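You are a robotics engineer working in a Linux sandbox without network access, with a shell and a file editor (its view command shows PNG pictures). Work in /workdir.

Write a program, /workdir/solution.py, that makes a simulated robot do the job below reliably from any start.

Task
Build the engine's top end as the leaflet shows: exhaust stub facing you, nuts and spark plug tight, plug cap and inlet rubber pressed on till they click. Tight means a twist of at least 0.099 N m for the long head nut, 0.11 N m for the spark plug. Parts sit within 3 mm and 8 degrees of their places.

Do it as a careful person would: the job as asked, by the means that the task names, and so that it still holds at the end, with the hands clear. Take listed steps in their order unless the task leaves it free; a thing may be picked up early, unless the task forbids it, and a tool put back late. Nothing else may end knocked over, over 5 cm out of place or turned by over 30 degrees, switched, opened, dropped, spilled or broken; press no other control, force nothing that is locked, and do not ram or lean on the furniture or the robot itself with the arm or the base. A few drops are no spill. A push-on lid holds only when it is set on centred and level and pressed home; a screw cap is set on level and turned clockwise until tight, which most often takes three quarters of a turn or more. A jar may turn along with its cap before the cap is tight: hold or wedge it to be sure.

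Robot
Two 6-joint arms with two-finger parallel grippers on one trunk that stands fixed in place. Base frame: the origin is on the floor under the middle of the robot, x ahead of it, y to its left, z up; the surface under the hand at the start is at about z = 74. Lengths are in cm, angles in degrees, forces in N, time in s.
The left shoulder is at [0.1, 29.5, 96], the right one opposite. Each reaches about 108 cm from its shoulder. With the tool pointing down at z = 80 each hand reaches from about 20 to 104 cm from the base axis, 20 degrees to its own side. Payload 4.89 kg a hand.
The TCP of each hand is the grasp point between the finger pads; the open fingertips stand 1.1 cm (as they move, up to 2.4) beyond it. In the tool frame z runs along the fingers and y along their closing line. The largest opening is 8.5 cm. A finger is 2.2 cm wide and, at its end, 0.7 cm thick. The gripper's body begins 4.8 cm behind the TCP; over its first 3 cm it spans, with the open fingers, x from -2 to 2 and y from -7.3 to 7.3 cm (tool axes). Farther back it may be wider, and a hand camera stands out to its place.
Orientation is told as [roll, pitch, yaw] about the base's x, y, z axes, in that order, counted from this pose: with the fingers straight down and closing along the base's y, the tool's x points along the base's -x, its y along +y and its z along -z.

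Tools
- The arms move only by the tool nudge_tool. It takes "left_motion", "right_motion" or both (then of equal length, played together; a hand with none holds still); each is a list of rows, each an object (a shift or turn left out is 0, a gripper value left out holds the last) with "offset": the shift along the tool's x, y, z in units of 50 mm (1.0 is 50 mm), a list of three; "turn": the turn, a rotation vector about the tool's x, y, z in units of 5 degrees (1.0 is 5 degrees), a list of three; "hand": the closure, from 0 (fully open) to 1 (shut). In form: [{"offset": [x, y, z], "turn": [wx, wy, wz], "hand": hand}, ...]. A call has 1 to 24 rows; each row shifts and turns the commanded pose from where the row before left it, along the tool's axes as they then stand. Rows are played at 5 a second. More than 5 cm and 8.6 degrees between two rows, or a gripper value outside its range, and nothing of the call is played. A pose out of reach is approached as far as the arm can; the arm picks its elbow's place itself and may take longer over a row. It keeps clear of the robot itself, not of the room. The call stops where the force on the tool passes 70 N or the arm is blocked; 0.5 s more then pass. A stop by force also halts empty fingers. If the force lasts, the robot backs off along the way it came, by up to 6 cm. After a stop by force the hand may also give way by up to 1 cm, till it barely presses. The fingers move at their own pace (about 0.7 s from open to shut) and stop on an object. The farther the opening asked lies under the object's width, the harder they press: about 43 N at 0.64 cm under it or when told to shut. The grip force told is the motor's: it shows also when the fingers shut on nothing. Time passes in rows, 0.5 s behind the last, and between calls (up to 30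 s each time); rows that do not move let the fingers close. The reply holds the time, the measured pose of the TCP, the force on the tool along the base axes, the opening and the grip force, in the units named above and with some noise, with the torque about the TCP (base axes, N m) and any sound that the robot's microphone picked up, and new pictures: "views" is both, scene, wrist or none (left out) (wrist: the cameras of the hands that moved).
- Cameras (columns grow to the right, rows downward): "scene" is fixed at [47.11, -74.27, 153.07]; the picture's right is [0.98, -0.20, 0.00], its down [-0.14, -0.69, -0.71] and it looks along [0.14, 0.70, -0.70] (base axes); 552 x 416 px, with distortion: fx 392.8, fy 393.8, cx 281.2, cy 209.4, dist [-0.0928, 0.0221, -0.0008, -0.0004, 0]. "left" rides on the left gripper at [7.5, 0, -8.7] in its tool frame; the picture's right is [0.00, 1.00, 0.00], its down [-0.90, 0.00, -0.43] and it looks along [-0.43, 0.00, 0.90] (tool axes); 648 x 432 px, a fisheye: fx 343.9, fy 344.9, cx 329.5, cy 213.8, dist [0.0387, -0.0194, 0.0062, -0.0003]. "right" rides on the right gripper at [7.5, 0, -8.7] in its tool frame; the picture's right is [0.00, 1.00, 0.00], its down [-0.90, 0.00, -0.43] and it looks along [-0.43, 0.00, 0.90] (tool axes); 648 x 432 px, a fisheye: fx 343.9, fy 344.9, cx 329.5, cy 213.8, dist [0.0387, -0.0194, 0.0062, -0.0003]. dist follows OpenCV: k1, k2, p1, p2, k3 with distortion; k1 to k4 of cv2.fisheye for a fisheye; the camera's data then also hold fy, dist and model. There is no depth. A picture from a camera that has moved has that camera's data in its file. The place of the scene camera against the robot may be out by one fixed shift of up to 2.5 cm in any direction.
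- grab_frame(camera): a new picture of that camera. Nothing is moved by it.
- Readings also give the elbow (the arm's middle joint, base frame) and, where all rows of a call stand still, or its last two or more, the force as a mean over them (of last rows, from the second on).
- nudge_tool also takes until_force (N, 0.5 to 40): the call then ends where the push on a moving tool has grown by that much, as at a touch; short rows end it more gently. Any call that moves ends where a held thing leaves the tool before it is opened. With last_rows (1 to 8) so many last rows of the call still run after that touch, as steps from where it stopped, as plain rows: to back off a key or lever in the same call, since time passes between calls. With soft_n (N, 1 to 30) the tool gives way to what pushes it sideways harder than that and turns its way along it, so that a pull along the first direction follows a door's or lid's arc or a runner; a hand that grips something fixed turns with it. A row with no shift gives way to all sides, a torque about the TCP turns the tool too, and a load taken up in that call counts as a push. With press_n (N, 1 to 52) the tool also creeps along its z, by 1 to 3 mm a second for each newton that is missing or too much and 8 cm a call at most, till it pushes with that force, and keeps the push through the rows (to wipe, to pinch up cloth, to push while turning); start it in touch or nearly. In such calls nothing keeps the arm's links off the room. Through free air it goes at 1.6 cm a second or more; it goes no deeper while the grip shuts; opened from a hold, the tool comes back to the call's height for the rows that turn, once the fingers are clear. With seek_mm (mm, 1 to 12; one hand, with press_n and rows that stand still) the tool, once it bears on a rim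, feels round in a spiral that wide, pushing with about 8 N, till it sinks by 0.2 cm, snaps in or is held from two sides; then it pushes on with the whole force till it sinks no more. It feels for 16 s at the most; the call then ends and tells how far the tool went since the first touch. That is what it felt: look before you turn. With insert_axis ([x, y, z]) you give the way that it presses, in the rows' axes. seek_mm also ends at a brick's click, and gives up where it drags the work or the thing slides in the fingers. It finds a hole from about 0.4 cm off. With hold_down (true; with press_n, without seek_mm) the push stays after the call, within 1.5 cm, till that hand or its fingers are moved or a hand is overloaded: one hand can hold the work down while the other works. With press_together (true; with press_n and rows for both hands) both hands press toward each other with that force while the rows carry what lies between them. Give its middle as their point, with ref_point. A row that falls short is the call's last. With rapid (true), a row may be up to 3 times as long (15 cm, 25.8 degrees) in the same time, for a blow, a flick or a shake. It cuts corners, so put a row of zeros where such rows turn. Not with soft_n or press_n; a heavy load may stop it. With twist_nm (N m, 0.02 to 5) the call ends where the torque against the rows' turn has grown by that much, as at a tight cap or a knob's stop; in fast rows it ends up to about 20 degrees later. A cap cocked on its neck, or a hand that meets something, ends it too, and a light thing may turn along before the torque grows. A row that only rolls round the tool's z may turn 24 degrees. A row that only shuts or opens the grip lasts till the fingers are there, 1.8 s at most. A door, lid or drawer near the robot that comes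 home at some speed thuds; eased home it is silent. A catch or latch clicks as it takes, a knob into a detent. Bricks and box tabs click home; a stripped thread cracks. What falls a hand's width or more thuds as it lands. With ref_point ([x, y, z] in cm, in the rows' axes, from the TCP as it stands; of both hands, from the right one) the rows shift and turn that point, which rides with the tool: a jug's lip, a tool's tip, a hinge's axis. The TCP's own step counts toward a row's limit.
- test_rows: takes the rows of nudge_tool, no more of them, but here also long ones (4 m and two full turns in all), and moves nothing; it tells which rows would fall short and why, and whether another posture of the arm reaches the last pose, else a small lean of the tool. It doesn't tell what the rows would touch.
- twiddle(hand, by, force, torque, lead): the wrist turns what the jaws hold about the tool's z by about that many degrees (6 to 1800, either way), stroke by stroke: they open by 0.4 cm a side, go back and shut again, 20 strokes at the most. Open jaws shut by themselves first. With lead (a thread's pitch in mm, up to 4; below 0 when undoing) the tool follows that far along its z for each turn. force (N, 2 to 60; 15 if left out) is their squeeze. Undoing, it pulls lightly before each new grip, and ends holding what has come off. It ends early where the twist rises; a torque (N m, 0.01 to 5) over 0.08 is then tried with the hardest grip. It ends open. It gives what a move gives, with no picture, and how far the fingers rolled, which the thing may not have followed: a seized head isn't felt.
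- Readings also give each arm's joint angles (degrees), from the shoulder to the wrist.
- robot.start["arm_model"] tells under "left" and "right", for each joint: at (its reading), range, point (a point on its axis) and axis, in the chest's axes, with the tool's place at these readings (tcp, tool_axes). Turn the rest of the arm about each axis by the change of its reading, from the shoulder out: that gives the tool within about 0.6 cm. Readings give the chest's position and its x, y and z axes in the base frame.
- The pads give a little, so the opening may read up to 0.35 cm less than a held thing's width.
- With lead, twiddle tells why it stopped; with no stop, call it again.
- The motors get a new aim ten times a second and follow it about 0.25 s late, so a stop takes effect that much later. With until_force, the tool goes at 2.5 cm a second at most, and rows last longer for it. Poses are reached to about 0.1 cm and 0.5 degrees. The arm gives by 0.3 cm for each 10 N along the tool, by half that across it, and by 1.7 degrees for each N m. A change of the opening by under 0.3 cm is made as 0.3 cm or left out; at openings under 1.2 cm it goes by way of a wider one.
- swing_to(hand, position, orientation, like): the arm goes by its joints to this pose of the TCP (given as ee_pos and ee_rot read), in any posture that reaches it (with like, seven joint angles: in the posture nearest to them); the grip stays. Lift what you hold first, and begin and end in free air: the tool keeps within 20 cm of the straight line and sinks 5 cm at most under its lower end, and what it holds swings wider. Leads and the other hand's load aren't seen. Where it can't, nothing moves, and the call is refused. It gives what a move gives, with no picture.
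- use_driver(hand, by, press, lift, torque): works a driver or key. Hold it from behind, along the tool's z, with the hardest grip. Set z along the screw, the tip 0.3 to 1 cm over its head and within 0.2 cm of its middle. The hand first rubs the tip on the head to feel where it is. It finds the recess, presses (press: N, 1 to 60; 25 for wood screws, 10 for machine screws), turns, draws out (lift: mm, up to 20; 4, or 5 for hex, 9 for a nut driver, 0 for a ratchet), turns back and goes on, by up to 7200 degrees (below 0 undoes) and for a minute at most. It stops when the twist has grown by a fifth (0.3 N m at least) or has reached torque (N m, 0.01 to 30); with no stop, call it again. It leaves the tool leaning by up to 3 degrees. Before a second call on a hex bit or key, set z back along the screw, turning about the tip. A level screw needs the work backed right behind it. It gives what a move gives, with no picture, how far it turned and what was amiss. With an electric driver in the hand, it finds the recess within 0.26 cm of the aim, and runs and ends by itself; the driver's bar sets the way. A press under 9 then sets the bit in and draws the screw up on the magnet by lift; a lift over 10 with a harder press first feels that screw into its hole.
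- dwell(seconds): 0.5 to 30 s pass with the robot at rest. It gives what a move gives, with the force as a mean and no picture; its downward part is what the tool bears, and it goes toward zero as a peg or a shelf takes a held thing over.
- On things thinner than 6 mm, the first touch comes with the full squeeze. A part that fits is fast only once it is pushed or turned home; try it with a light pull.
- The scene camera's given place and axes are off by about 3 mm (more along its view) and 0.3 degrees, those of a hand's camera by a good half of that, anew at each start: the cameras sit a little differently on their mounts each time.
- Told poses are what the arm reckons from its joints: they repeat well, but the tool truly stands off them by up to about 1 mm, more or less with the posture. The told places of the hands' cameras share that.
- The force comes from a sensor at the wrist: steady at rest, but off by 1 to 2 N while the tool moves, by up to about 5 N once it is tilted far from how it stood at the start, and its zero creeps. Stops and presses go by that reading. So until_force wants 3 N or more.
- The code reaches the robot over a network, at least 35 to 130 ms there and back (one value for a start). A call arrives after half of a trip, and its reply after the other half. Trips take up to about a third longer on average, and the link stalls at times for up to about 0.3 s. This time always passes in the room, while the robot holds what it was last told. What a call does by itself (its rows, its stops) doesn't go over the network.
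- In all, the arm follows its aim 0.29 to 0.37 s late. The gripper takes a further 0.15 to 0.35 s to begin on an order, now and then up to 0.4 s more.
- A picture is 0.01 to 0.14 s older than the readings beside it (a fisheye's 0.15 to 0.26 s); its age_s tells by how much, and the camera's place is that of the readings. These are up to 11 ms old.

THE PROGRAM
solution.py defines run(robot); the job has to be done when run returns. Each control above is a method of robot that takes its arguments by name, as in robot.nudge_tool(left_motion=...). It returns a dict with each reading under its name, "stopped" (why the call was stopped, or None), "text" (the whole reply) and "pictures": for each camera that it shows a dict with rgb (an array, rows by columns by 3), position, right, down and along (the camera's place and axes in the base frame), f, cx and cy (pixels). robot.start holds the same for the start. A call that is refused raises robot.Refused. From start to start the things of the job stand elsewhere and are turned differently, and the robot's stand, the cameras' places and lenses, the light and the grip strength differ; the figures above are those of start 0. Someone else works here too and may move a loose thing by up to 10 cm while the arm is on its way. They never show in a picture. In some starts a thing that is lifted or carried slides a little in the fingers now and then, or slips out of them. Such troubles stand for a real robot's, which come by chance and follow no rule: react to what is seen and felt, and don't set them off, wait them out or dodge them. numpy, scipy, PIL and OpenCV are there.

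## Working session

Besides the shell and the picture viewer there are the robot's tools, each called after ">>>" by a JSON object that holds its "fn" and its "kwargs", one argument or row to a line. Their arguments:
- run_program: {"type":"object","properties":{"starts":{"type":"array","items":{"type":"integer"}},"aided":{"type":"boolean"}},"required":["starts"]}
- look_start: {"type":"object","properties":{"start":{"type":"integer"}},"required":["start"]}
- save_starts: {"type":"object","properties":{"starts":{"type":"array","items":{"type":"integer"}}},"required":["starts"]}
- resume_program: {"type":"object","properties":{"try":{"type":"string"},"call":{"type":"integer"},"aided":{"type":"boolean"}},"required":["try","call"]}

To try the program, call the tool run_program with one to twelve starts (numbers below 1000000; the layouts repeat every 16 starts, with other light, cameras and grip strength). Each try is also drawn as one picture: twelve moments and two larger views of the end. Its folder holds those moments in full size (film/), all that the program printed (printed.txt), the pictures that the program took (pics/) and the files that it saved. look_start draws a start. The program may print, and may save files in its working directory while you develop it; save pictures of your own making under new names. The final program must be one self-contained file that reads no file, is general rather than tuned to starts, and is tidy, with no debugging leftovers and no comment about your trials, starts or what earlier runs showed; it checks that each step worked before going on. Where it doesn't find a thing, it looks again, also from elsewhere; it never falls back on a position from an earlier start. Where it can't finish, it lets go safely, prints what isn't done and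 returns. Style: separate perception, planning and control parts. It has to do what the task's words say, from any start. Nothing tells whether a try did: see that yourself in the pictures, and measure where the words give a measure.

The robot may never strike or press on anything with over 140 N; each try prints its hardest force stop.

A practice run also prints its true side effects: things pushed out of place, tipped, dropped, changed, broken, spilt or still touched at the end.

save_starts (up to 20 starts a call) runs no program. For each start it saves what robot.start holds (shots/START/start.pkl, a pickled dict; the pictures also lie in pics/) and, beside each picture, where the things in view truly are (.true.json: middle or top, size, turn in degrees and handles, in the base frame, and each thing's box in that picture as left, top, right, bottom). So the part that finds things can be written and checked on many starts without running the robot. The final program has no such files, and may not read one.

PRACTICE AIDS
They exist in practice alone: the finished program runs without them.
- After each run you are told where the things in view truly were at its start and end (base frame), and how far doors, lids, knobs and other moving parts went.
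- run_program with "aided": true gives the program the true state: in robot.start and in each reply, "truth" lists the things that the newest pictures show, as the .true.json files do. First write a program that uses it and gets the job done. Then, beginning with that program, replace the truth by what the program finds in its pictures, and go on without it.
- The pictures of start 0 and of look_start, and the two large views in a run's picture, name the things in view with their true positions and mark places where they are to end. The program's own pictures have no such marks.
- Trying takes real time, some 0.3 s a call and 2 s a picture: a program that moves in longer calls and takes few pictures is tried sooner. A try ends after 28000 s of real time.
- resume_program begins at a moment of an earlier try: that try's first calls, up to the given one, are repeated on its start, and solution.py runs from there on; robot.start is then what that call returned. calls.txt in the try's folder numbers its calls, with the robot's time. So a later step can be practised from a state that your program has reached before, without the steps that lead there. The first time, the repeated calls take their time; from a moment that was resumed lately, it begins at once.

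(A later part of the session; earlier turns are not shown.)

```bash
cd /workdir; cat src/h_job.py
```

```text
# ======================================================================================
# Control: handling one part
# ======================================================================================

def heard_click(reply):
    return any(word in line for line in reply['text'].splitlines() if line.startswith('heard') for word in ('snap', 'click'))


class Handler:
    """Takes parts up, sets them on the crankcase and puts them down."""

    def __init__(self, crew):
        self.crew, self.world = crew, crew.world

    def come_to(self, arm, tool, back, slack=0.35):
        """Brings the open fingers from above down to a pose; draws back if they meet something."""
        way = way_out(tool, back)
        arm.settle(moved(way[2], 1.2 * back))
        for _ in range(2):
            if not arm.slide(way[2], tool, step=0.35, until_force=5)['stopped'] or gap(arm.tool, tool)[0] < slack:
                return
        arm.slide(*way[2:])
        raise Setback('the fingers met something on their way down')

    def pick(self, arm, thing, grips):
        """Takes a thing in the first of the grips that the hand can get to, and lifts it."""
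        grips = [grip for grip in grips if grip.opening == grips[0].opening]
        grip = grips[self.crew.travel(arm, (way_out(grip.tool, grip.back)[-1] for grip in grips), grips[0].opening)]
        fit = fit_again(thing, arm.look(), self.world)
        if fit.support < 0.55 * thing.support:
            raise Setback(f'the {thing.kind.name} has moved')
        tool = fit.pose @ inverse(thing.pose) @ grip.tool
        self.come_to(arm, tool, grip.back)
        arm.set_width(HANDLES[thing.kind].squeeze if grip.direct else grip.width - 0.4)
        arm.wait()
        if not arm.grips(grip.width):
            arm.set_width(grip.opening)
            arm.slide(*way_out(tool, grip.back)[2:])
            raise Setback(f'the fingers missed the {thing.kind.name}')
        self.world.things.remove(thing)
        arm.load = Load(thing.kind, moved(grip.hold, apply(inverse(arm.tool), tool[:3, 3]) * [1, 0, 1]), arm.width)
        arm.slide(*way_out(arm.aim, grip.back)[1:])
        self.check_hold(arm, arm.look())

    def check_hold(self, arm, view):
        """Finds how the part lies in the fingers now."""
        load = arm.load
        if not arm.grips(load.width):
            raise Setback(f'the {load.kind.name} slipped out')
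        load.hold = fit_held(load.kind, view, load.hold).pose

    def aim_at(self, arm, place):
        """Brings the held part right above its place; gives the setting and the crankcase as seen from there."""
        load = arm.load
        for _ in range(3):
            settings = settings_for(self.crew.planners(arm), place, self.world.engine, load.hold, load.width, arm.joints)
            hovers = (setting.tool(self.world.engine, place.entry + HOVER, load.hold) for setting in settings)
            setting = settings[self.crew.travel(arm, hovers)]
            view, planned = arm.look(), load.hold
            self.check_hold(arm, view)
            engine = fit_engine([view], self.world, [(load.kind.shape, view.tool @ load.hold)]).pose
            distance, angle = gap(planned, load.hold)
            if distance < 0.3 and angle < 4:
                arm.settle(setting.tool(engine, place.entry + 0.3, load.hold))
                return setting, engine
        raise Setback(f'the {load.kind.name} keeps sliding in the fingers')

    def lower(self, arm, place, engine):
        """Lowers the held part along its guide, feeling for the way where it catches; tells whether it clicked."""
        def height():
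            return (inverse(engine) @ arm.tool @ arm.load.hold)[2, 3]
        replies, caught = [], None
        for _ in range(8):
            entering = height() > place.entry - 0.5
            goal = max(place.release, place.entry - 0.8) if entering else place.release
            replies.append(arm.slide(moved(arm.aim, (goal - height()) * Z), step=0.15 if entering else 0.4,
                                     until_force=4 if entering else 6))
            if replies[-1]['stopped'] and height() > place.release + place.slack:
                if caught is not None and caught - height() < 0.15:
                    replies.append(arm.press(8, 4, seek_mm=3))
                caught = height()
            if not arm.grips(arm.load.width):
                raise Setback(f'the {place.kind.name} slipped out')
            if height() < place.release + place.slack:
                return any(map(heard_click, replies))
        arm.slide(moved(arm.aim, (place.entry + HOVER - height()) * Z), step=0.5)
        raise Setback(f'the {place.kind.name} does not go on')

    def let_go(self, arm, opening, back):
        arm.set_width(opening)
        arm.load = None
        arm.slide(moved(arm.aim, 5 * back), step=1.0)

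    def put_down(self, arm, suits=None):
        """Sets the held part on a free spot, if it can in a pose that `suits`; gives the thing."""
        load, world = arm.load, self.world
        opening = min(load.width + 1.2, FULL_OPENING)
        planner = self.crew.planner(arm, (load.width, opening), world.things, world.table - 0.3)
        options = []
        for spot in free_spots(world, arm.tool[:3, 3], np.ptp(load.kind.shape.box, axis=0).max() / 2)[:40:4]:
            rests = rests_in_hand(load.kind, load.hold, spot)
            rooms, postures = rooms_along(planner, [way_out(rest @ inverse(load.hold), Z) for rest in rests])
            options += [rests[i] for i in np.argsort([Planner.length(arm.joints, q) for q in postures[:, -1]]) if rooms[i].min() > 0]
        options = [rest for rest in options[:36:3] if suits and suits(Thing(load.kind, rest))][:2] + options
        rest = options[self.crew.travel(arm, (way_out(rest @ inverse(load.hold), Z)[-1] for rest in options))]
        arm.slide(moved(rest @ inverse(load.hold), 1.0 * Z))
        arm.slide(moved(arm.aim, -1.4 * Z), step=0.15, until_force=4)
        thing = Thing(load.kind, arm.tool @ load.hold)
        self.let_go(arm, opening, Z)
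        world.things.append(thing)
        return thing


# ======================================================================================
# Control: pressing and screwing a part home
# ======================================================================================

class Fastener:
    """Presses and screws home the parts that sit in their places."""

    PUSHES = (15, 30, 50)
    TIGHT = 0.16

    def __init__(self, crew, handler):
        self.crew, self.world, self.handler = crew, crew.world, handler

    def best_arm(self, plan):
        """The arm for which `plan` gives the cheapest options, and those options."""
        plans = [(options[0].cost, arm.side, arm, options) for arm in self.crew.arms for options in [plan(arm)] if options]
        if not plans:
            raise Setback('neither hand gets to the part')
        return min(plans)[2:]

    def come_to(self, arm, options, tool_of, opening, slack=0.35):
        """Brings the fingers to the first option that they can get to; gives it and the shift seen from there."""
        ways = (way_out(tool_of(option), option.back)[-1] for option in options)
        option = options[self.crew.travel(arm, ways, opening)]
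        seen = fit_engine([arm.look()], self.world).pose @ inverse(self.world.engine)
        self.handler.come_to(arm, seen @ tool_of(option), option.back, slack)
        return option, seen

    def press_in_hand(self, arm, forces):
        """Presses the held part on, harder each time, until it clicks."""
        return any(heard_click(arm.press(force)) for force in forces)

    def press_on_top(self, thing):
        """Presses on a part's top with the fingertips, harder each time, until it clicks."""
        arm, pushes = self.best_arm(lambda arm: pushes_for(self.crew.planners(arm, [thing]), thing, arm.joints))
        push, _ = self.come_to(arm, pushes, lambda push: push.tool, pushes[0].opening, slack=2.0)
        arm.slide(moved(arm.aim, -2.0 * Z), step=0.2, until_force=4)
        clicked = self.press_in_hand(arm, self.PUSHES)
        arm.slide(moved(arm.aim, 5 * Z))
        return clicked

    def press_dowel(self, thing):
        """Takes a dowel by the end that stands out of the deck and presses it into its seat."""
        arm, grips = self.best_arm(lambda arm: clear_grips(self.crew.planners(arm, [thing]), seated_grips(thing), arm.joints))
        grips = [grip for grip in grips if grip.opening == grips[0].opening]
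        grip, _ = self.come_to(arm, grips, lambda grip: grip.tool, grips[0].opening)
        arm.set_width(0)
        gripped = arm.grips(grip.width)
        if gripped:
            self.press_in_hand(arm, (15, 40))
        self.handler.let_go(arm, grip.opening, grip.back)
        if not gripped:
            raise Setback('the dowel is not at the deck')

    def screw(self, thing):
        """Turns a part down its thread, stroke by stroke, until it is tight."""
        flats, height = SPANNERS[thing.kind]
        opening = flats * 2 / math.sqrt(3) + 0.9
        arm, strokes = self.best_arm(lambda arm: strokes_for(self.crew.planners(arm, [thing])((flats, opening), False),
                                                             thing.pose, height, flats, arm.joints))
        stroke, seen = self.come_to(arm, strokes, lambda stroke: stroke.tool(0), opening)
        stroke = replace(stroke, axis=seen @ stroke.axis)
        try:
            self.turn_until_tight(arm, stroke, flats, opening)
        finally:
            self.handler.let_go(arm, opening, Z)

    def turn_until_tight(self, arm, stroke, flats, opening):
        angle = 0.0
        for _ in range(60):
            if angle > stroke.sweep - 25:
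                arm.play([{'hand': arm.closure(opening)}] + arm.rows(stroke.tools(angle, 0, 8.3)))
                arm.trim()
                angle = 0.0
            arm.set_width(0)
            if not arm.grips(1.08 * flats):
                raise Setback('the fingers missed the flats')
            stopped = arm.play(arm.rows(stroke.tools(angle, stroke.sweep, 6)), twist_nm=0.1)['stopped']
            angle = stroke.angle_of(arm.tool)
            if stopped and self.tighten(arm, stroke, opening):
                return
            angle = stroke.angle_of(arm.tool)
        raise Setback('the thread does not take hold')

    def tighten(self, arm, stroke, opening):
        """Turns on in small steps and measures the torque at rest; tells whether the part is tight."""
        angle = stroke.angle_of(arm.tool)
        start = angle - 60 * (angle > stroke.sweep - 40 and angle > 55)
        arm.play([{'hand': arm.closure(opening)}] + arm.rows(stroke.tools(angle, start, 8.3)))
        axis = stroke.axis[:3, 3]
        slack = arm.twist(axis)
        arm.set_width(0)
        for angle in np.arange(start + 5, min(start + 41, stroke.sweep + 5), 5):
            arm.play(arm.rows([stroke.tool(angle)]))
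            twist = arm.twist(axis) - slack
            if twist > self.TIGHT:
                arm.play(arm.rows([stroke.tool(angle + 3)]))
                return True
            if twist < 0.04 and angle > start + 19:
                break
        return False


# ======================================================================================
# The job
# ======================================================================================

class Job:
    """Goes through the leaflet's steps."""

    ATTEMPTS = 7

    def __init__(self, robot):
        self.world = World(TABLE)
        self.crew = Crew(Link(robot), self.world)
        self.scout = Scout(self.crew)
        self.handler = Handler(self.crew)
        self.fastener = Fastener(self.crew, self.handler)
        self.steps = list(LEAFLET_STEPS)

    def run(self):
        try:
            self.scout.begin()
            while self.steps:
                self.install(self.steps[0])
                self.steps.pop(0)
            print('The top end is built.')
        except Setback as setback:
            print(f'Stopped: {setback}. Not done: {", ".join(place.kind.name for place in self.steps)}.')
        for arm in self.crew.arms:
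            with contextlib.suppress(Setback):
                self.crew.park(arm)

    def install(self, place):
        for _ in range(self.ATTEMPTS):
            try:
                arm = self.fetch(place)
                self.set_on(arm, place)
                return
            except Setback as setback:
                print(f'{place.kind.name}: {setback}')
                self.free_hands()
        raise Setback(f'the {place.kind.name} could not be fitted')

    def free_hands(self):
        """Puts down what a hand holds; a part that has slipped out is looked for below the hand."""
        for arm in self.crew.arms:
            load = arm.load
            if load and arm.grips(load.width):
                self.handler.put_down(arm)
            elif load:
                arm.load = None
                below = apply(arm.tool @ load.hold, (0, 0, 0))
                self.world.things.append(Thing(load.kind, pose((*below[:2], self.world.floor(below)))))
                arm.slide(moved(arm.aim, 3 * Z))

    def plan(self, thing, place):
        """The better arm for a thing, its grips, and whether they bring the thing straight to its place."""
        plans = []
        for arm in self.crew.arms:
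            planners = self.crew.planners(arm, [thing])
            grips = clear_grips(planners, grips_of(thing, float(self.world.floor(thing.middle))), arm.joints)
            direct = direct_grips(planners, grips, place, self.world.engine, arm.joints)
            if grips:
                plans.append((not direct, (direct or grips)[0].cost, arm.side, arm, direct or grips))
        if not plans:
            arm = min(self.crew.arms, key=lambda arm: flat_distance(arm.kinematics.points[0], thing.middle))
            return arm, [], False
        indirect, _, _, arm, grips = min(plans)
        return arm, grips, not indirect

    def fetch(self, place):
        """Takes up a part for this place, after moving it if it lies awkwardly; gives the arm that holds it."""
        thing = self.scout.candidates(place.kind)[0]
        for _ in range(3):
            thing = self.scout.close_up(self.plan(thing, place)[0], thing)
            arm, grips, direct = self.plan(thing, place)
            if not grips:
                thing.contrast = 0.0
                raise Setback(f'neither hand gets to the {thing.kind.name}')
            self.handler.pick(arm, thing, grips)
            if direct:
                return arm
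            thing = self.handler.put_down(arm, lambda thing: self.plan(thing, place)[2])
        raise Setback(f'the {thing.kind.name} can only be held in the wrong way')

    def set_on(self, arm, place):
        kind = place.kind
        setting, engine = self.handler.aim_at(arm, place)
        clicked = self.handler.lower(arm, place, engine)
        if kind in (RUBBER, CAP) and not clicked:
            clicked = self.fastener.press_in_hand(arm, (8, 15))
        self.handler.let_go(arm, setting.opening, setting.back)
        fit = fit_on_engine(place, setting.frame, [arm.look()], self.world)
        thing = Thing(kind, self.world.engine @ shift(z=place.seat) @ setting.frame, fitted=True)
        self.world.things.append(thing)
        if kind in (RUBBER, CAP) and not clicked:
            self.fastener.press_on_top(thing)
        if kind is DOWEL:
            self.fastener.press_dowel(thing)
        if kind in SPANNERS:
            self.fastener.screw(thing)


def run(robot):
    Job(robot).run()
```

```bash
cd /workdir; cat src/f_control.py
```

```text
# ======================================================================================
# Control: the link to the robot, one arm with its gripper and camera, and both arms
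# ======================================================================================

class Setback(Exception):
    """A step did not go as it was meant to."""


class Link:
    """Calls the robot and keeps its newest readings."""

    def __init__(self, robot):
        self.robot, self.readings = robot, dict(robot.start)

    def call(self, name, **arguments):
        try:
            reply = getattr(self.robot, name)(**arguments)
        except self.robot.Refused as refusal:
            raise Setback(f'{name} was refused: {refusal}') from None
        self.readings.update(reply)
        return reply


@dataclass
class Load:
    kind: Kind
    hold: np.ndarray  # the part's pose in the tool frame
    width: float


class Arm:
    ROWS = 24

    def __init__(self, link, side):
        self.link, self.side = link, side
        start = link.readings
        chest = pose(start['chest position'], np.array(start['chest axes']).T)
        self.kinematics = Kinematics(start['arm_model'][side], chest)
        shoulder = self.kinematics.points[0]
        self.parked = self.kinematics.solve(pose(shoulder * [1, 1.1, 1] + (38, 0, 16)) @ DOWN)[0]
        self.mount = CAMERA_MOUNT
        self.aim = self.tool
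        self.load = None

    def reading(self, name):
        return np.array(self.link.readings[f'{self.side}_{name}'], float)

    @property
    def tool(self):
        spin = Rotation.from_euler('xyz', self.reading('ee_rot'), degrees=True).as_matrix()
        return pose(self.reading('ee_pos'), spin) @ DOWN

    @property
    def joints(self):
        return self.reading('joint angles')[self.kinematics.real]

    @property
    def width(self):
        return float(self.reading('width'))

    @property
    def force(self):
        return self.reading('contact_force')

    def grips(self, width):
        """Whether the jaws bear on something about this wide."""
        return abs(self.width - width) < 0.33 + 0.04 * width and self.reading('grasp_force') > 2

    @staticmethod
    def closure(width):
        return float(np.interp(width, [0, 0.83, 1.73, 2.52, 4.25, 6.44, 8.53], [1, 0.9, 0.8, 0.7, 0.5, 0.25, 0]))

    def rows(self, tools):
        rows, last = [], self.aim
        for tool in tools:
            step = inverse(last) @ tool
            spin = Rotation.from_matrix(step[:3, :3]).as_rotvec(degrees=True)
            rows.append({'offset': (step[:3, 3] / 5).tolist(), 'turn': (spin / 5).tolist()})
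            last = tool
        return rows

    def play(self, rows, **options):
        """Plays rows until they are through or the robot stops; gives the last reply."""
        reply = None
        for first in range(0, len(rows), self.ROWS):
            batch = rows[first:first + self.ROWS]
            reply = self.link.call('nudge_tool', **{f'{self.side}_motion': batch}, **options)
            for row in batch:
                spin = Rotation.from_rotvec(5 * np.array(row.get('turn', (0, 0, 0))), degrees=True).as_matrix()
                self.aim = self.aim @ pose(5 * np.array(row.get('offset', (0, 0, 0))), spin)
            if reply['stopped'] or 'press_n' in options:
                self.aim = self.tool
                break
        return reply

    def trim(self):
        """Draws the reckoned aim toward the measured pose; for a tool that is at rest in free air."""
        distance, angle = gap(self.aim, self.tool)
        self.aim = blend(self.aim, self.tool, 1.0 if distance > 0.2 or angle > 0.5 else 0.35)

    @staticmethod
    def steps(start, target, step, spin=7.5):
        distance, angle = gap(start, target)
        count = max(1, math.ceil(distance / step), math.ceil(angle / spin))
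        return [blend(start, target, (k + 1) / count) for k in range(count)]

    def slide(self, *targets, step=1.5, **options):
        """Goes straight from pose to pose; gives the reply."""
        tools = [self.aim]
        for target in targets:
            tools += self.steps(tools[-1], target, step)
        return self.play(self.rows(tools[1:]), **options)

    def settle(self, target, within=0.05, tries=3):
        """Comes down onto a pose, anew if the joints, which stick a little, leave the tool beside it."""
        self.slide(target)
        for _ in range(tries):
            self.trim()
            if flat_distance(self.tool[:3, 3], target[:3, 3]) < within and gap(self.tool, target)[0] < 0.12:
                break
            self.slide(moved(target, 0.4 * Z), target)

    def follow(self, route, target, width=None):
        """Goes through the postures of a route and on to the pose `target`; jaws close first, or open last."""
        self.trim()
        tools = [self.aim]
        for start, end in zip(route, route[1:]):
            fine = self.kinematics.tools(np.linspace(start, end, 60))
            distance, angle = np.sum([gap(a, b) for a, b in zip(fine, fine[1:])], 0)
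            count = math.ceil(max(distance / 3.6, angle / 6.5, np.abs(end - start)[:3].max() / 6)) + 1
            shares = np.cumsum(np.r_[0.5, np.ones(count - 1), 0.5]) / count
            for tool in self.kinematics.tools(start + shares[:, None] * (end - start)):
                tools += self.steps(tools[-1], tool, 4.8, 8.4)
        rows = self.rows(tools[1:] + self.steps(tools[-1], target, 4.8, 8.4))
        if width is not None and width < self.width:
            rows[0]['hand'] = self.closure(width)
        elif width is not None:
            rows.append({'hand': self.closure(width)})
        reply = self.play(rows)
        self.trim()
        if not reply['stopped'] and 0.4 < gap(self.tool, target)[0] < 2:
            reply = self.slide(target)
        if reply['stopped'] or gap(self.tool, target)[0] > 1:
            raise Setback(f'the {self.side} arm did not get through ({reply["stopped"]})')

    def set_width(self, width):
        return self.play([{'hand': self.closure(width)}, {}])

    def press(self, force, rows=8, **options):
        """Pushes straight down; gives the reply."""
        return self.play([{}] * rows, press_n=force, insert_axis=(self.tool[:3, :3].T @ -Z).tolist(), **options)

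    def wait(self, seconds=0.5):
        return self.link.call('dwell', seconds=seconds)

    def twist(self, point, readings=5):
        """The torque on the tool about the upright through a point, as a mean at rest."""
        total = 0.0
        for _ in range(readings):
            self.wait()
            total += self.reading('wrist_torque')[2] + np.cross((self.tool[:3, 3] - point) / 100, self.force)[2]
        return total / readings

    def look(self):
        """A picture taken at rest."""
        self.wait()
        picture = self.link.call('grab_frame', camera=self.side)['pictures'][self.side]
        axes = nearest_rotation(np.array([picture['right'], picture['down'], picture['along']]).T)
        tool = pose(self.reading('ee_pos'), axes @ CAMERA_MOUNT[:3, :3].T)
        return View(picture, tool @ self.mount, tool, self.width)


class Crew:
    """Moves the two arms among the things on the table: one at a time, while the other is parked."""

    def __init__(self, link, world):
        self.world = world
        self.arms = [Arm(link, side) for side in ('left', 'right')]

    def other(self, arm):
        return self.arms[arm is self.arms[0]]

    def planner(self, arm, widths, things, floor=None, parking=False):
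        other = self.other(arm)
        centres, radii = other.kinematics.body(other.joints if parking else other.parked, hand_spheres(FULL_OPENING)[-4:])
        placed = [(thing.kind.shape, thing.pose) for thing in things]
        return Planner(arm.kinematics, np.vstack([hand_spheres(width) for width in widths]),
                       Obstacles(floor or self.world.table, placed, centres[0], radii + 2))

    def planners(self, arm, without=()):
        """Gives planners for some openings among the large things, or among the small ones."""
        things = [thing for thing in self.world.things if thing not in without]
        return lambda widths, small: self.planner(arm, widths, [thing for thing in things if thing.small == small],
                                                  self.world.table - 10 * small)

    def travel(self, arm, tools, width=None, floor=None, parking=False):
        """Goes to the first of these tool poses to which there is a free way, and gives its index."""
        if not parking:
            self.park(self.other(arm))
        planner = self.planner(arm, [min(arm.width, width or arm.width)], self.world.things, floor, parking)
        if arm.load:
            planner.hand = np.vstack([planner.hand, load_spheres(arm.load.kind, arm.load.hold)])
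        for index, tool in enumerate(itertools.islice(tools, 6)):
            route = planner.route(arm.joints, arm.kinematics.solve(tool)[0])
            if route:
                arm.follow(route, tool, width)
                return index
        raise Setback(f'the {arm.side} arm has no free way')

    def park(self, arm):
        if np.abs(arm.joints - arm.parked).max() > 3:
            self.travel(arm, arm.kinematics.tools(arm.parked), parking=True)
```

```bash
cd /workdir; cat src/e_plan3_grasp.py; cat src/e_plan1.py
```

```text
# ======================================================================================
# Planning: how to take a part, set it in its place and turn it
# ======================================================================================

@dataclass(frozen=True)
class Handle:
    """Where the fingers close on a part that stands upright."""
    width: float          # what the jaws close on
    height: float         # the spot between the pads ...
    depth: float          # ... and how far below it the fingers may reach
    leans: tuple          # how the fingers may lean about their closing line
    aside: float = 0.0    # a part with a bore is taken by its wall, this far from its middle
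    bare: float = 0.0     # taken from the side, this much of its foot stays clear of the fingers
    squeeze: float = 0.0  # the opening asked for


HANDLES = {RUBBER: Handle(3.56, 2.1, 0.9, (0, 15, 30), bare=0.6, squeeze=3.15),
           DOWEL: Handle(1.12, 1.1, 0.85, (24, 32, 0), bare=-0.3),
           GREEN: Handle(2.23, 0.1, 0.3, (0,), aside=3.27),
           BARREL: Handle(2.77, 6.2, 0.9, (0, 10), aside=3.42),
           COPPER: Handle(1.94, 0.1, 0.27, (0,), aside=3.03),
           HEAD: Handle(2.81, 2.05, 0.62, (0, 10, 20)),
           WASHER: Handle(1.6, 0.1, 0.27, (0,)),
           NUT: Handle(1.4, 2.1, 1.1, (0, 15, 30), bare=0.75),
           PLUG: Handle(1.12, 4.0, 1.1, (0, 15, 30), bare=2.9),
           CAP: Handle(2.0, 3.3, 1.3, (0, 15, 30), bare=1.5)}


@dataclass
class Grip:
    part: np.ndarray        # the part's pose, or one that looks the same
    tool: np.ndarray
    width: float
    cost: float
    direct: bool = True     # whether the part can go to its place in this grip
    opening: float = 0.0
    back: np.ndarray = None  # the direction from which the hand comes

    @property
    def hold(self):
        return inverse(self.tool) @ self.part


def pinch(frame, lean, depth, width):
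    """The tool closing along the frame's y on its origin, the lowest corner of the fingers `depth` below that."""
    sine, cosine = math.sin(math.radians(abs(lean))), math.cos(math.radians(lean))
    beside = min(1.1, 0.5 * depth / max(sine, 1e-6))
    beyond = (depth - beside * sine) / cosine
    return frame @ DOWN @ turn(Y, lean) @ shift(x=math.copysign(1.1 - beside, lean), z=beyond - fingertip(width))


def both_ways(leans):
    return sorted({sign * lean for lean in leans for sign in (-1, 1)})


def standing_grips(kind, part, floor):
    handle = HANDLES[kind]
    depth = handle.depth if kind.radius else min(handle.depth, max(part[2, 3] - floor, 0) + handle.height - 0.02)
    step = 90 if handle.aside else 180 if kind is HEAD else 15
    for yaw, side, lean in itertools.product(range(0, 360, step), both_ways([handle.aside]), both_ways(handle.leans)):
        frame = part @ turn(Z, yaw) @ shift(0, side, handle.height)
        cost = 0.1 * handle.leans.index(abs(lean)) + 0.05 * (lean < 0) + 2 * abs(frame[2, 1])
        yield Grip(part, pinch(frame, lean, depth, handle.width), handle.width, cost)


def lying_grips(kind, part):
    """Grips from the side that lean toward the part's top, and grips by its ends, which only serve to move it."""
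    handle, axis = HANDLES[kind], part[:3, 2]
    depth = min(kind.radius - 0.12, 1.3)
    for roll, sense, lean in itertools.product((0, -20, 20), (-1, 1), (30, 40, 20, 10, 50)):
        frame = pose(part[:3, 3], np.c_[sense * axis, unit(np.cross(Z, sense * axis)), unit(Z - axis[2] * axis)])
        tool = pinch(frame @ turn(X, roll), sense * lean, depth, handle.width)
        corners = apply(inverse(part) @ tool, [(x, 0, fingertip(handle.width)) for x in (-1.1, 1.1)])
        cost = abs(roll) / 50 + abs(lean - 33) / 60 + 0.35 * (sense > 0)
        yield Grip(part, moved(tool, (handle.bare - corners[:, 2].min()) * axis), handle.width, cost)
    for sense, lean in itertools.product((-1, 1), both_ways((0, 15, 30, 45))):
        across = unit(np.cross(sense * axis, Z))
        frame = pose(part[:3, 3] + kind.height / 2 * axis, np.c_[across, sense * axis, np.cross(across, sense * axis)])
        yield Grip(part, pinch(frame, lean, depth, kind.height), kind.height, 1 + abs(lean) / 100, direct=False)


def grips_of(thing, floor):
    """The ways to take a thing, the best first. A plain tube may go on with either end."""
    kind, parts = thing.kind, [thing.pose]
    if kind in (RUBBER, DOWEL, NUT):
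        parts.append(thing.pose @ shift(z=kind.height) @ turn(X, 180))
    grips = []
    for part in parts:
        if part[2, 2] > 0.7:
            grips += standing_grips(kind, part, floor)
        elif part[2, 2] > -0.7:
            grips += lying_grips(kind, part)
    return sorted(grips, key=lambda grip: grip.cost)


def way_out(tool, back, length=5.0):
    """Tool poses that rise a little and then draw back."""
    return [moved(tool, offset) for offset in (0 * Z, 0.5 * Z, *(0.8 * Z + k * length * back for k in (0, 0.3, 0.6, 1)))]


def rooms_along(planner, ways):
    """The clearance at each pose of some ways of equal length; minus infinity where the joints can't follow."""
    ways = np.asarray(ways)
    joints = planner.kinematics.solve(ways).reshape(*ways.shape[:2], -1)
    with np.errstate(invalid='ignore'):
        joints[~(np.abs(np.diff(joints, axis=1)).max((1, 2)) < 60)] = np.nan
    return planner.clearance(joints.reshape(-1, 6)).reshape(ways.shape[:2]), joints


def strain(joints):
    """A cost for a posture in which the arm is nearly stretched out."""
    return max(0.0, 1 - joints[2] / 40)


def clear_grips(planner_for, grips, joints):
    """Those of the grips that the hand can come to, each with its opening and way, the best first.

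    planner_for(widths, small) gives a planner for these openings among the large things, or among the small ones.
    """
    found = []
    for width, play in itertools.product({grip.width for grip in grips}, (1.4, 0.8)):
        options = [replace(grip, opening=min(width + play, FULL_OPENING), back=back) for grip in grips if grip.width == width
                   for back in ([Z] if grip.tool[2, 2] < -0.99 else [Z, -grip.tool[:3, 2]])]
        ways = [way_out(grip.tool, grip.back) for grip in options]
        rooms, postures = rooms_along(planner_for((width, options[0].opening), False), ways)
        good = np.flatnonzero(rooms.min(1) > -0.06)
        if len(good):
            crowding = rooms_along(planner_for((options[0].opening,), True), np.take(ways, good, 0))[0].min(1)
            for i, beside in zip(good, crowding):
                options[i].cost += (2 * max(0, 0.5 - rooms[i, 1:].min()) + 0.5 * (rooms[i, 0] < 0) + 0.3 * (play < 1)
                                    + 1.5 * ramp(-beside, -0.4, 0.2) + 0.5 * strain(postures[i, 0])
                                    + Planner.length(joints, postures[i, -1]) / 1500)
                found.append(options[i])
    return sorted(found, key=lambda grip: grip.cost)


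@dataclass
class Setting:
    frame: np.ndarray   # the part's pose on the crankcase, at height 0
    opening: float
    back: np.ndarray
    cost: float

    def tool(self, engine, height, hold):
        return engine @ shift(z=height) @ self.frame @ inverse(hold)


HOVER = 2.0


def settings_for(planner_for, place, engine, hold, width, joints):
    """The ways in which a held part can be lowered into its place and let go, the best first."""
    kind = place.kind
    tips = [(0, 0)] + [(way, lean) for lean in {WASHER: (6, 12), COPPER: (3,), GREEN: (3,)}.get(kind, ()) for way in range(-45, 46, 45)]
    frames = [(shift(*place.spot) @ turn(level(way + 270), lean) @ turn(Z, yaw), lean / 12)
              for way, lean in tips for yaw in np.arange(0, 360, 15 if kind.period < 90 else kind.period)]
    opening = width + (1.3 if HANDLES[kind].aside or kind is RUBBER else 0.9)
    options, ways = [], []
    for frame, cost in frames:
        setting = Setting(frame, opening, Z, cost)
        down = [setting.tool(engine, height, hold) for height in np.linspace(place.entry + HOVER, place.release, 5)]
        for back in [Z] + ([-down[-1][:3, 2]] if kind.radius else []):
            options.append(replace(setting, back=back))
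            ways.append(down + [moved(down[-1], k * back) for k in (1.5, 3, 5)])
    rooms, postures = rooms_along(planner_for((width, opening), False), ways)
    found = []
    for setting, room, posture in zip(options, rooms, postures):
        if room.min() > -0.06:
            setting.cost += (2 * max(0, 0.5 - room.min()) + 0.1 * max(0, 1.5 - room[-1]) + 0.5 * strain(posture[0])
                             + Planner.length(joints, posture[0]) / 1000)
            found.append(setting)
    return sorted(found, key=lambda setting: setting.cost)


def direct_grips(planner_for, grips, place, engine, joints):
    """Those of the clear grips in which the part can go straight to its place, the best first."""
    costs, found = {}, []
    for grip in grips:
        alike = tuple(np.round(grip.hold[:3, 0 if place.kind.period == 360 else 2:], 1).flat)
        if grip.direct and alike not in costs:
            settings = settings_for(planner_for, place, engine, grip.hold, grip.width, joints)
            costs[alike] = settings[0].cost if settings else None
        if grip.direct and costs[alike] is not None:
            found.append(replace(grip, cost=grip.cost + costs[alike]))
    return sorted(found, key=lambda grip: grip.cost)


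def free_spots(world, near, size):
    """Spots on the bare table, clear of its edge and of the things on it, the nearest first."""
    spots = np.r_[near[:2], world.table] + lattice(45, 3)
    room = np.min([shape.distance(apply(inverse(place), spots + height * Z)) - 0.3 * height
                   for shape, place in world.placed() for height in (0.5, 4, 8)]
                  + [[world.inland(spot) - 2 for spot in spots]], 0) - size
    costs = np.linalg.norm(spots - near, axis=1) / 30 + np.maximum(6 - room, 0)
    return [spots[i] for i in np.argsort(costs) if room[i] > 1.5]


def rests_in_hand(kind, hold, spot):
    """Poses in which a held part could be set down at a spot, with the hand above it."""
    along = hold[:3, :3].T @ Z
    if along[2] < -0.8 and kind is not PLUG:
        return [upright(spot, yaw) for yaw in range(0, 360, 30)]
    level_line = hold[:3, :3].T @ Y
    roll = heading(along) if abs(level_line[2]) > 0.7 else heading(np.cross(level_line, Z) * np.sign(np.cross(level_line, Z) @ along))
    return [upright(spot, yaw) @ lying(kind.height, kind.radius) @ turn(Z, -roll) for yaw in range(0, 360, 30)]


def seated_grips(thing):
    """Grips on the end of a seated dowel, whose stud passes beside the hand."""
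    width = HANDLES[DOWEL].width
    return [Grip(thing.pose, pinch(thing.pose @ turn(Z, yaw) @ shift(z=1.55), lean, 0.5, width), width, abs(abs(lean) - 26) / 60)
            for yaw in range(0, 360, 15) for lean in both_ways((22, 30, 40))]


def pushes_for(planner_for, thing, joints):
    """Tool poses with the fingertips just above a part's top, the best first."""
    width = 2.2 if thing.kind is RUBBER else 0.0
    top = thing.pose @ shift(z=thing.kind.height + 1.5)
    options = [Grip(thing.pose, top @ turn(Z, yaw) @ DOWN @ turn(Y, lean) @ shift(x=0.8 * np.sign(lean), z=-fingertip(width)),
                    width, abs(lean) / 15, opening=width, back=Z) for yaw in range(0, 360, 30) for lean in both_ways((0, 8, 16, 25))]
    ways = [[moved(push.tool, -1.8 * Z)] + way_out(push.tool, Z) for push in options]
    rooms, postures = rooms_along(planner_for((width,), False), ways)
    return sorted((replace(push, cost=push.cost + strain(posture[-1]) + Planner.length(joints, posture[-1]) / 1000)
                   for push, room, posture in zip(options, rooms, postures) if room.min() > 0), key=lambda push: push.cost)


SPANNERS = {NUT: (1.3, 1.8), PLUG: (2.1, 1.7)}  # the width across flats, and how far above the seat the fingers end


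@dataclass
class Stroke:
    """The way of the fingers clockwise round a screwed part, by `sweep`."""
    axis: np.ndarray  # the part's frame at the stroke's start
    grip: np.ndarray  # the tool in that frame
    sweep: float
    cost: float
    back = Z
    LEAD = 0.125 / 360

    def tool(self, angle):
        return self.axis @ turn(Z, -angle) @ shift(z=-self.LEAD * angle) @ self.grip

    def tools(self, start, end, step):
        return [self.tool(angle) for angle in np.linspace(start, end, math.ceil(abs(end - start) / step) + 1)[1:]]

    def angle_of(self, tool):
        return wrap(-heading((inverse(self.axis) @ tool @ inverse(self.grip))[:3, 0]) - 60) + 60


def strokes_for(planner, seat, height, width, joints):
    """The strokes that can turn a part whose seat is at this pose, the best first."""
    options = [Stroke(seat @ turn(Z, start), pinch(shift(z=height + 0.8), lean, 0.8, width), sweep, abs(lean) / 40 + (120 - sweep) / 60)
               for lean in both_ways((0, 8, 14, 22, 30)) for sweep in (120, 90, 60) for start in range(0, 360, 15)]
    ways = [[stroke.tool(share * (stroke.sweep + 8)) for share in np.linspace(1, 0, 9)] + way_out(stroke.tool(0), Z)[3:]
            for stroke in options]
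    rooms, postures = rooms_along(planner, ways)
    return sorted((replace(stroke, cost=stroke.cost + 2 * max(0, 0.4 - room.min()) + 1.5 * max(map(strain, posture[:9]))
                           + Planner.length(joints, posture[-1]) / 1000)
                   for stroke, room, posture in zip(options, rooms, postures) if room.min() > 0), key=lambda stroke: stroke.cost)


def load_spheres(kind, hold):
    """Spheres in the tool frame that cover a held part."""
    low, high = kind.shape.box
    radius = min(0.7, kind.height / 2 + 0.2)
    spans = [np.linspace(a + 0.5 * radius, b - 0.5 * radius, math.ceil((b - a) / 2.4) + 1) for a, b in zip(low, high)]
    points = apply(hold, list(itertools.product(*spans)))
    return np.c_[points, np.full(len(points), radius)]


# ======================================================================================
# Planning: the arms' kinematics, and ways that keep clear of things
# ======================================================================================

def swept_angle(start, end, axis):
    return np.arctan2(np.sum(np.cross(start, end) * axis, -1), np.sum(start * end, -1))


class Kinematics:
    """An arm whose joints 2 to 4 are parallel, in the posture family (elbow up) in which it starts."""

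    MARGINS = np.array([5, 5, 8, 6, 6, 3])

    def __init__(self, model, chest):
        real = [i for i, (low, high) in enumerate(model['range']) if high > low]
        self.real = real
        self.rest = np.array(model['at'], float)[real]
        self.low, self.high = np.array(model['range'], float)[real].T
        self.points = apply(chest, np.array(model['point'])[real])
        self.axes = unit(np.array(model['axis'])[real] @ chest[:3, :3].T)
        self.tool = chest @ pose(model['tcp'], nearest_rotation(np.array(model['tool_axes']).T))
        self.wrist = self.points[5] + self.axes[5] * ((self.points[4] - self.points[5]) @ self.axes[5])
        elbow, forearm_end, knuckle = self.points[2:5]
        spheres = [(1, *(self.points[1] + k * (elbow - self.points[0])), 7.0) for k in (0.5, 0.75, 1)]
        spheres += [(2, *(elbow + k * (forearm_end - elbow)), 5.5) for k in np.linspace(0, 1, 8)]
        spheres += [(3, *((forearm_end + knuckle) / 2), 5.5), (3, *knuckle, 6.0), (4, *((knuckle + self.wrist) / 2), 5.0),
                    (4, *self.wrist, 6.0), (4, *(self.wrist + 5 * self.tool[:3, 2]), 4.8)]
        self.spheres = np.array(spheres)

    def links(self, joints):
        """How each link has moved from where it was at the start, for rows of joint angles."""
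        angles = np.radians(np.atleast_2d(joints) - self.rest)
        motion, motions = np.eye(4), []
        for point, axis, angle in zip(self.points, self.axes, angles.T):
            step = np.tile(np.eye(4), (len(angle), 1, 1))
            step[:, :3, :3] = Rotation.from_rotvec(angle[:, None] * axis).as_matrix()
            step[:, :3, 3] = point - step[:, :3, :3] @ point
            motion = motion @ step
            motions.append(motion)
        return np.stack(motions, 1)

    def tools(self, joints):
        return self.links(joints)[:, 5] @ self.tool

    def body(self, joints, hand):
        """Centres and radii of spheres that cover the arm and the spheres `hand` on its tool."""
        links = self.links(joints)
        frames = np.concatenate([links[:, self.spheres[:, 0].astype(int)],
                                 np.repeat(links[:, 5:] @ self.tool, len(hand), 1)], 1)
        spheres = np.vstack([self.spheres[:, 1:], hand])
        return np.einsum('nsij,sj->nsi', frames[..., :3, :3], spheres[:, :3]) + frames[..., :3, 3], spheres[:, 3]

    def solve(self, tools):
        """Joint angles for each tool pose; a row of NaN where the arm does not get there."""
        tools = np.concatenate([self.tool[None], np.reshape(tools, (-1, 4, 4))])
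        across, along = tools[:, :3, 0], tools[:, :3, 2]
        wrist = tools[:, :3, :3] @ apply(inverse(self.tool), self.wrist) + tools[:, :3, 3] - self.points[0]
        bearing = np.arctan2(wrist[:, 1], wrist[:, 0])
        side = np.sign(np.cross(wrist[0], self.axes[1])[2])
        with np.errstate(invalid='ignore'):
            slew = bearing + side * np.arccos(wrist[0] @ self.axes[1] / np.hypot(wrist[:, 0], wrist[:, 1]))
            normal = np.c_[np.cos(slew), np.sin(slew), np.zeros(len(slew))]
            link = self.wrist - self.points[4]
            fifth = unit(np.cross(normal, along))
            fifth *= np.sign(fifth[0] @ link)

            def in_plane(vectors):
                return np.sum(vectors * np.cross(Z, normal), 1) + 1j * vectors[..., 2]
            reach = in_plane(wrist - np.linalg.norm(link) * fifth)
            upper = in_plane(self.points[2] - self.points[0])[0]
            fore = reach[0] - upper
            bend = np.arccos((abs(reach) ** 2 - abs(upper) ** 2 - abs(fore) ** 2) / (2 * abs(upper * fore)))
            bend = np.sign(np.angle(fore / upper)) * (bend - bend[0])
            lift = np.angle(reach / (upper + fore * np.exp(1j * bend)))
            angles = np.c_[slew, lift, bend, np.angle(in_plane(fifth)) - lift - bend,
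                           swept_angle(normal, along, fifth), swept_angle(fifth, across, along)]
            senses = np.sign(np.sum(self.axes * [Z, normal[0], normal[0], normal[0], fifth[0], along[0]], 1))
            middle = (self.low + self.high) / 2
            joints = middle + wrap(self.rest + np.degrees(angles[1:] - angles[0]) * senses - middle)
            good = np.all((joints >= self.low + self.MARGINS) & (joints <= self.high - self.MARGINS), 1)
            good &= np.abs(np.sum(normal * along, 1))[1:] < 0.95
        return np.where(good[:, None], joints, np.nan)


class Obstacles:
    """The table, things given as (shape, pose), and spheres."""

    def __init__(self, table, things, centres=np.zeros((0, 3)), radii=np.zeros(0)):
        self.table, self.things, self.centres, self.radii = table, things, centres, radii

    def clearance(self, centres, radii, enough=4.0):
        """For each row of spheres, its least distance from anything, up to `enough`."""
        least = np.minimum((centres[..., 2] - radii - self.table).min(1), enough)
        for shape, place in self.things:
            least = np.minimum(least, (shape.distance(apply(inverse(place), centres), radii + enough) - radii).min(1))
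        for centre, radius in zip(self.centres, self.radii):
            least = np.minimum(least, (np.linalg.norm(centres - centre, axis=-1) - radii).min(1) - radius)
        return least


class Planner:
    """Plans for one arm, whose tool carries the spheres `hand`, among obstacles."""

    WEIGHTS = np.array([1.5, 1.3, 1, 0.6, 0.5, 0.3])

    def __init__(self, kinematics, hand, obstacles):
        self.kinematics, self.hand, self.obstacles = kinematics, hand, obstacles

    def clearance(self, joints):
        joints = np.atleast_2d(joints)
        result = np.full(len(joints), -np.inf)
        reached = ~np.isnan(joints).any(1)
        if reached.any():
            result[reached] = self.obstacles.clearance(*self.kinematics.body(joints[reached], self.hand))
        return result

    def room_at(self, tools):
        """The clearance at each tool pose; minus infinity out of reach."""
        return self.clearance(self.kinematics.solve(tools))

    def room_along(self, tools):
        """The least clearance along a run of tool poses that the joints can follow without a jump."""
        joints = self.kinematics.solve(tools)
        if np.isnan(joints).any() or np.abs(np.diff(joints, axis=0)).max(initial=0) > 60:
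            return -np.inf
        return float(self.clearance(joints).min())

    def free(self, start, end, margins):
        """Whether the straight way between two postures keeps margins that grow from both ends on."""
        count = int(np.abs((end - start) * self.WEIGHTS).max() / 1.5) + 2
        joints = np.linspace(start, end, count)
        tips = self.kinematics.tools(joints)[:, :3, 3]
        wanted = np.minimum.reduce([np.full(count, 3.0),
                                    margins[0] + 0.25 * np.linalg.norm(tips - tips[0], axis=1),
                                    margins[1] + 0.25 * np.linalg.norm(tips - tips[-1], axis=1)])
        return bool(np.all(self.clearance(joints) >= wanted - 0.05))

    def route(self, start, end):
        """Postures from start to end with free straight ways between them, or None."""
        rooms = np.minimum(self.clearance([start, end]), 3.0)
        first, last = rooms - 0.2 * np.abs(rooms) - 0.05
        if self.free(start, end, (first, last)):
            return [start, end]
        exits = self.detours(start, first)
        entries = self.detours(end, last)
        for out, back in sorted(itertools.product(exits, entries), key=lambda pair: self.length(start, *pair, end))[:150]:
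            if self.free(out, back, (first if out is start else 3.0, last if back is end else 3.0)):
                return [start] + [q for q in (out, back) if q is not start and q is not end] + [end]
        return None

    def detours(self, joints, margin):
        """The posture itself, and freely reached postures above it and nearer to the arm's base."""
        tool = self.kinematics.tools(joints)[0]
        inward = unit((self.kinematics.points[0] - tool[:3, 3]) * [1, 1, 0])
        offsets = [up * Z + back * inward + aside * np.cross(Z, inward)
                   for up in (0, 8, 16, 26, 36) for back in (0, 8, 18, 30) for aside in (-12, 0, 12)]
        trials = self.kinematics.solve([moved(tool, offset) for offset in offsets])
        trials = trials[self.clearance(trials) >= 3.0]
        return [joints] + [q for q in trials if self.free(joints, q, (margin, 3.0))]

    @classmethod
    def length(cls, *postures):
        return float(np.linalg.norm(np.diff(postures, axis=0) * cls.WEIGHTS, axis=1).sum())
```

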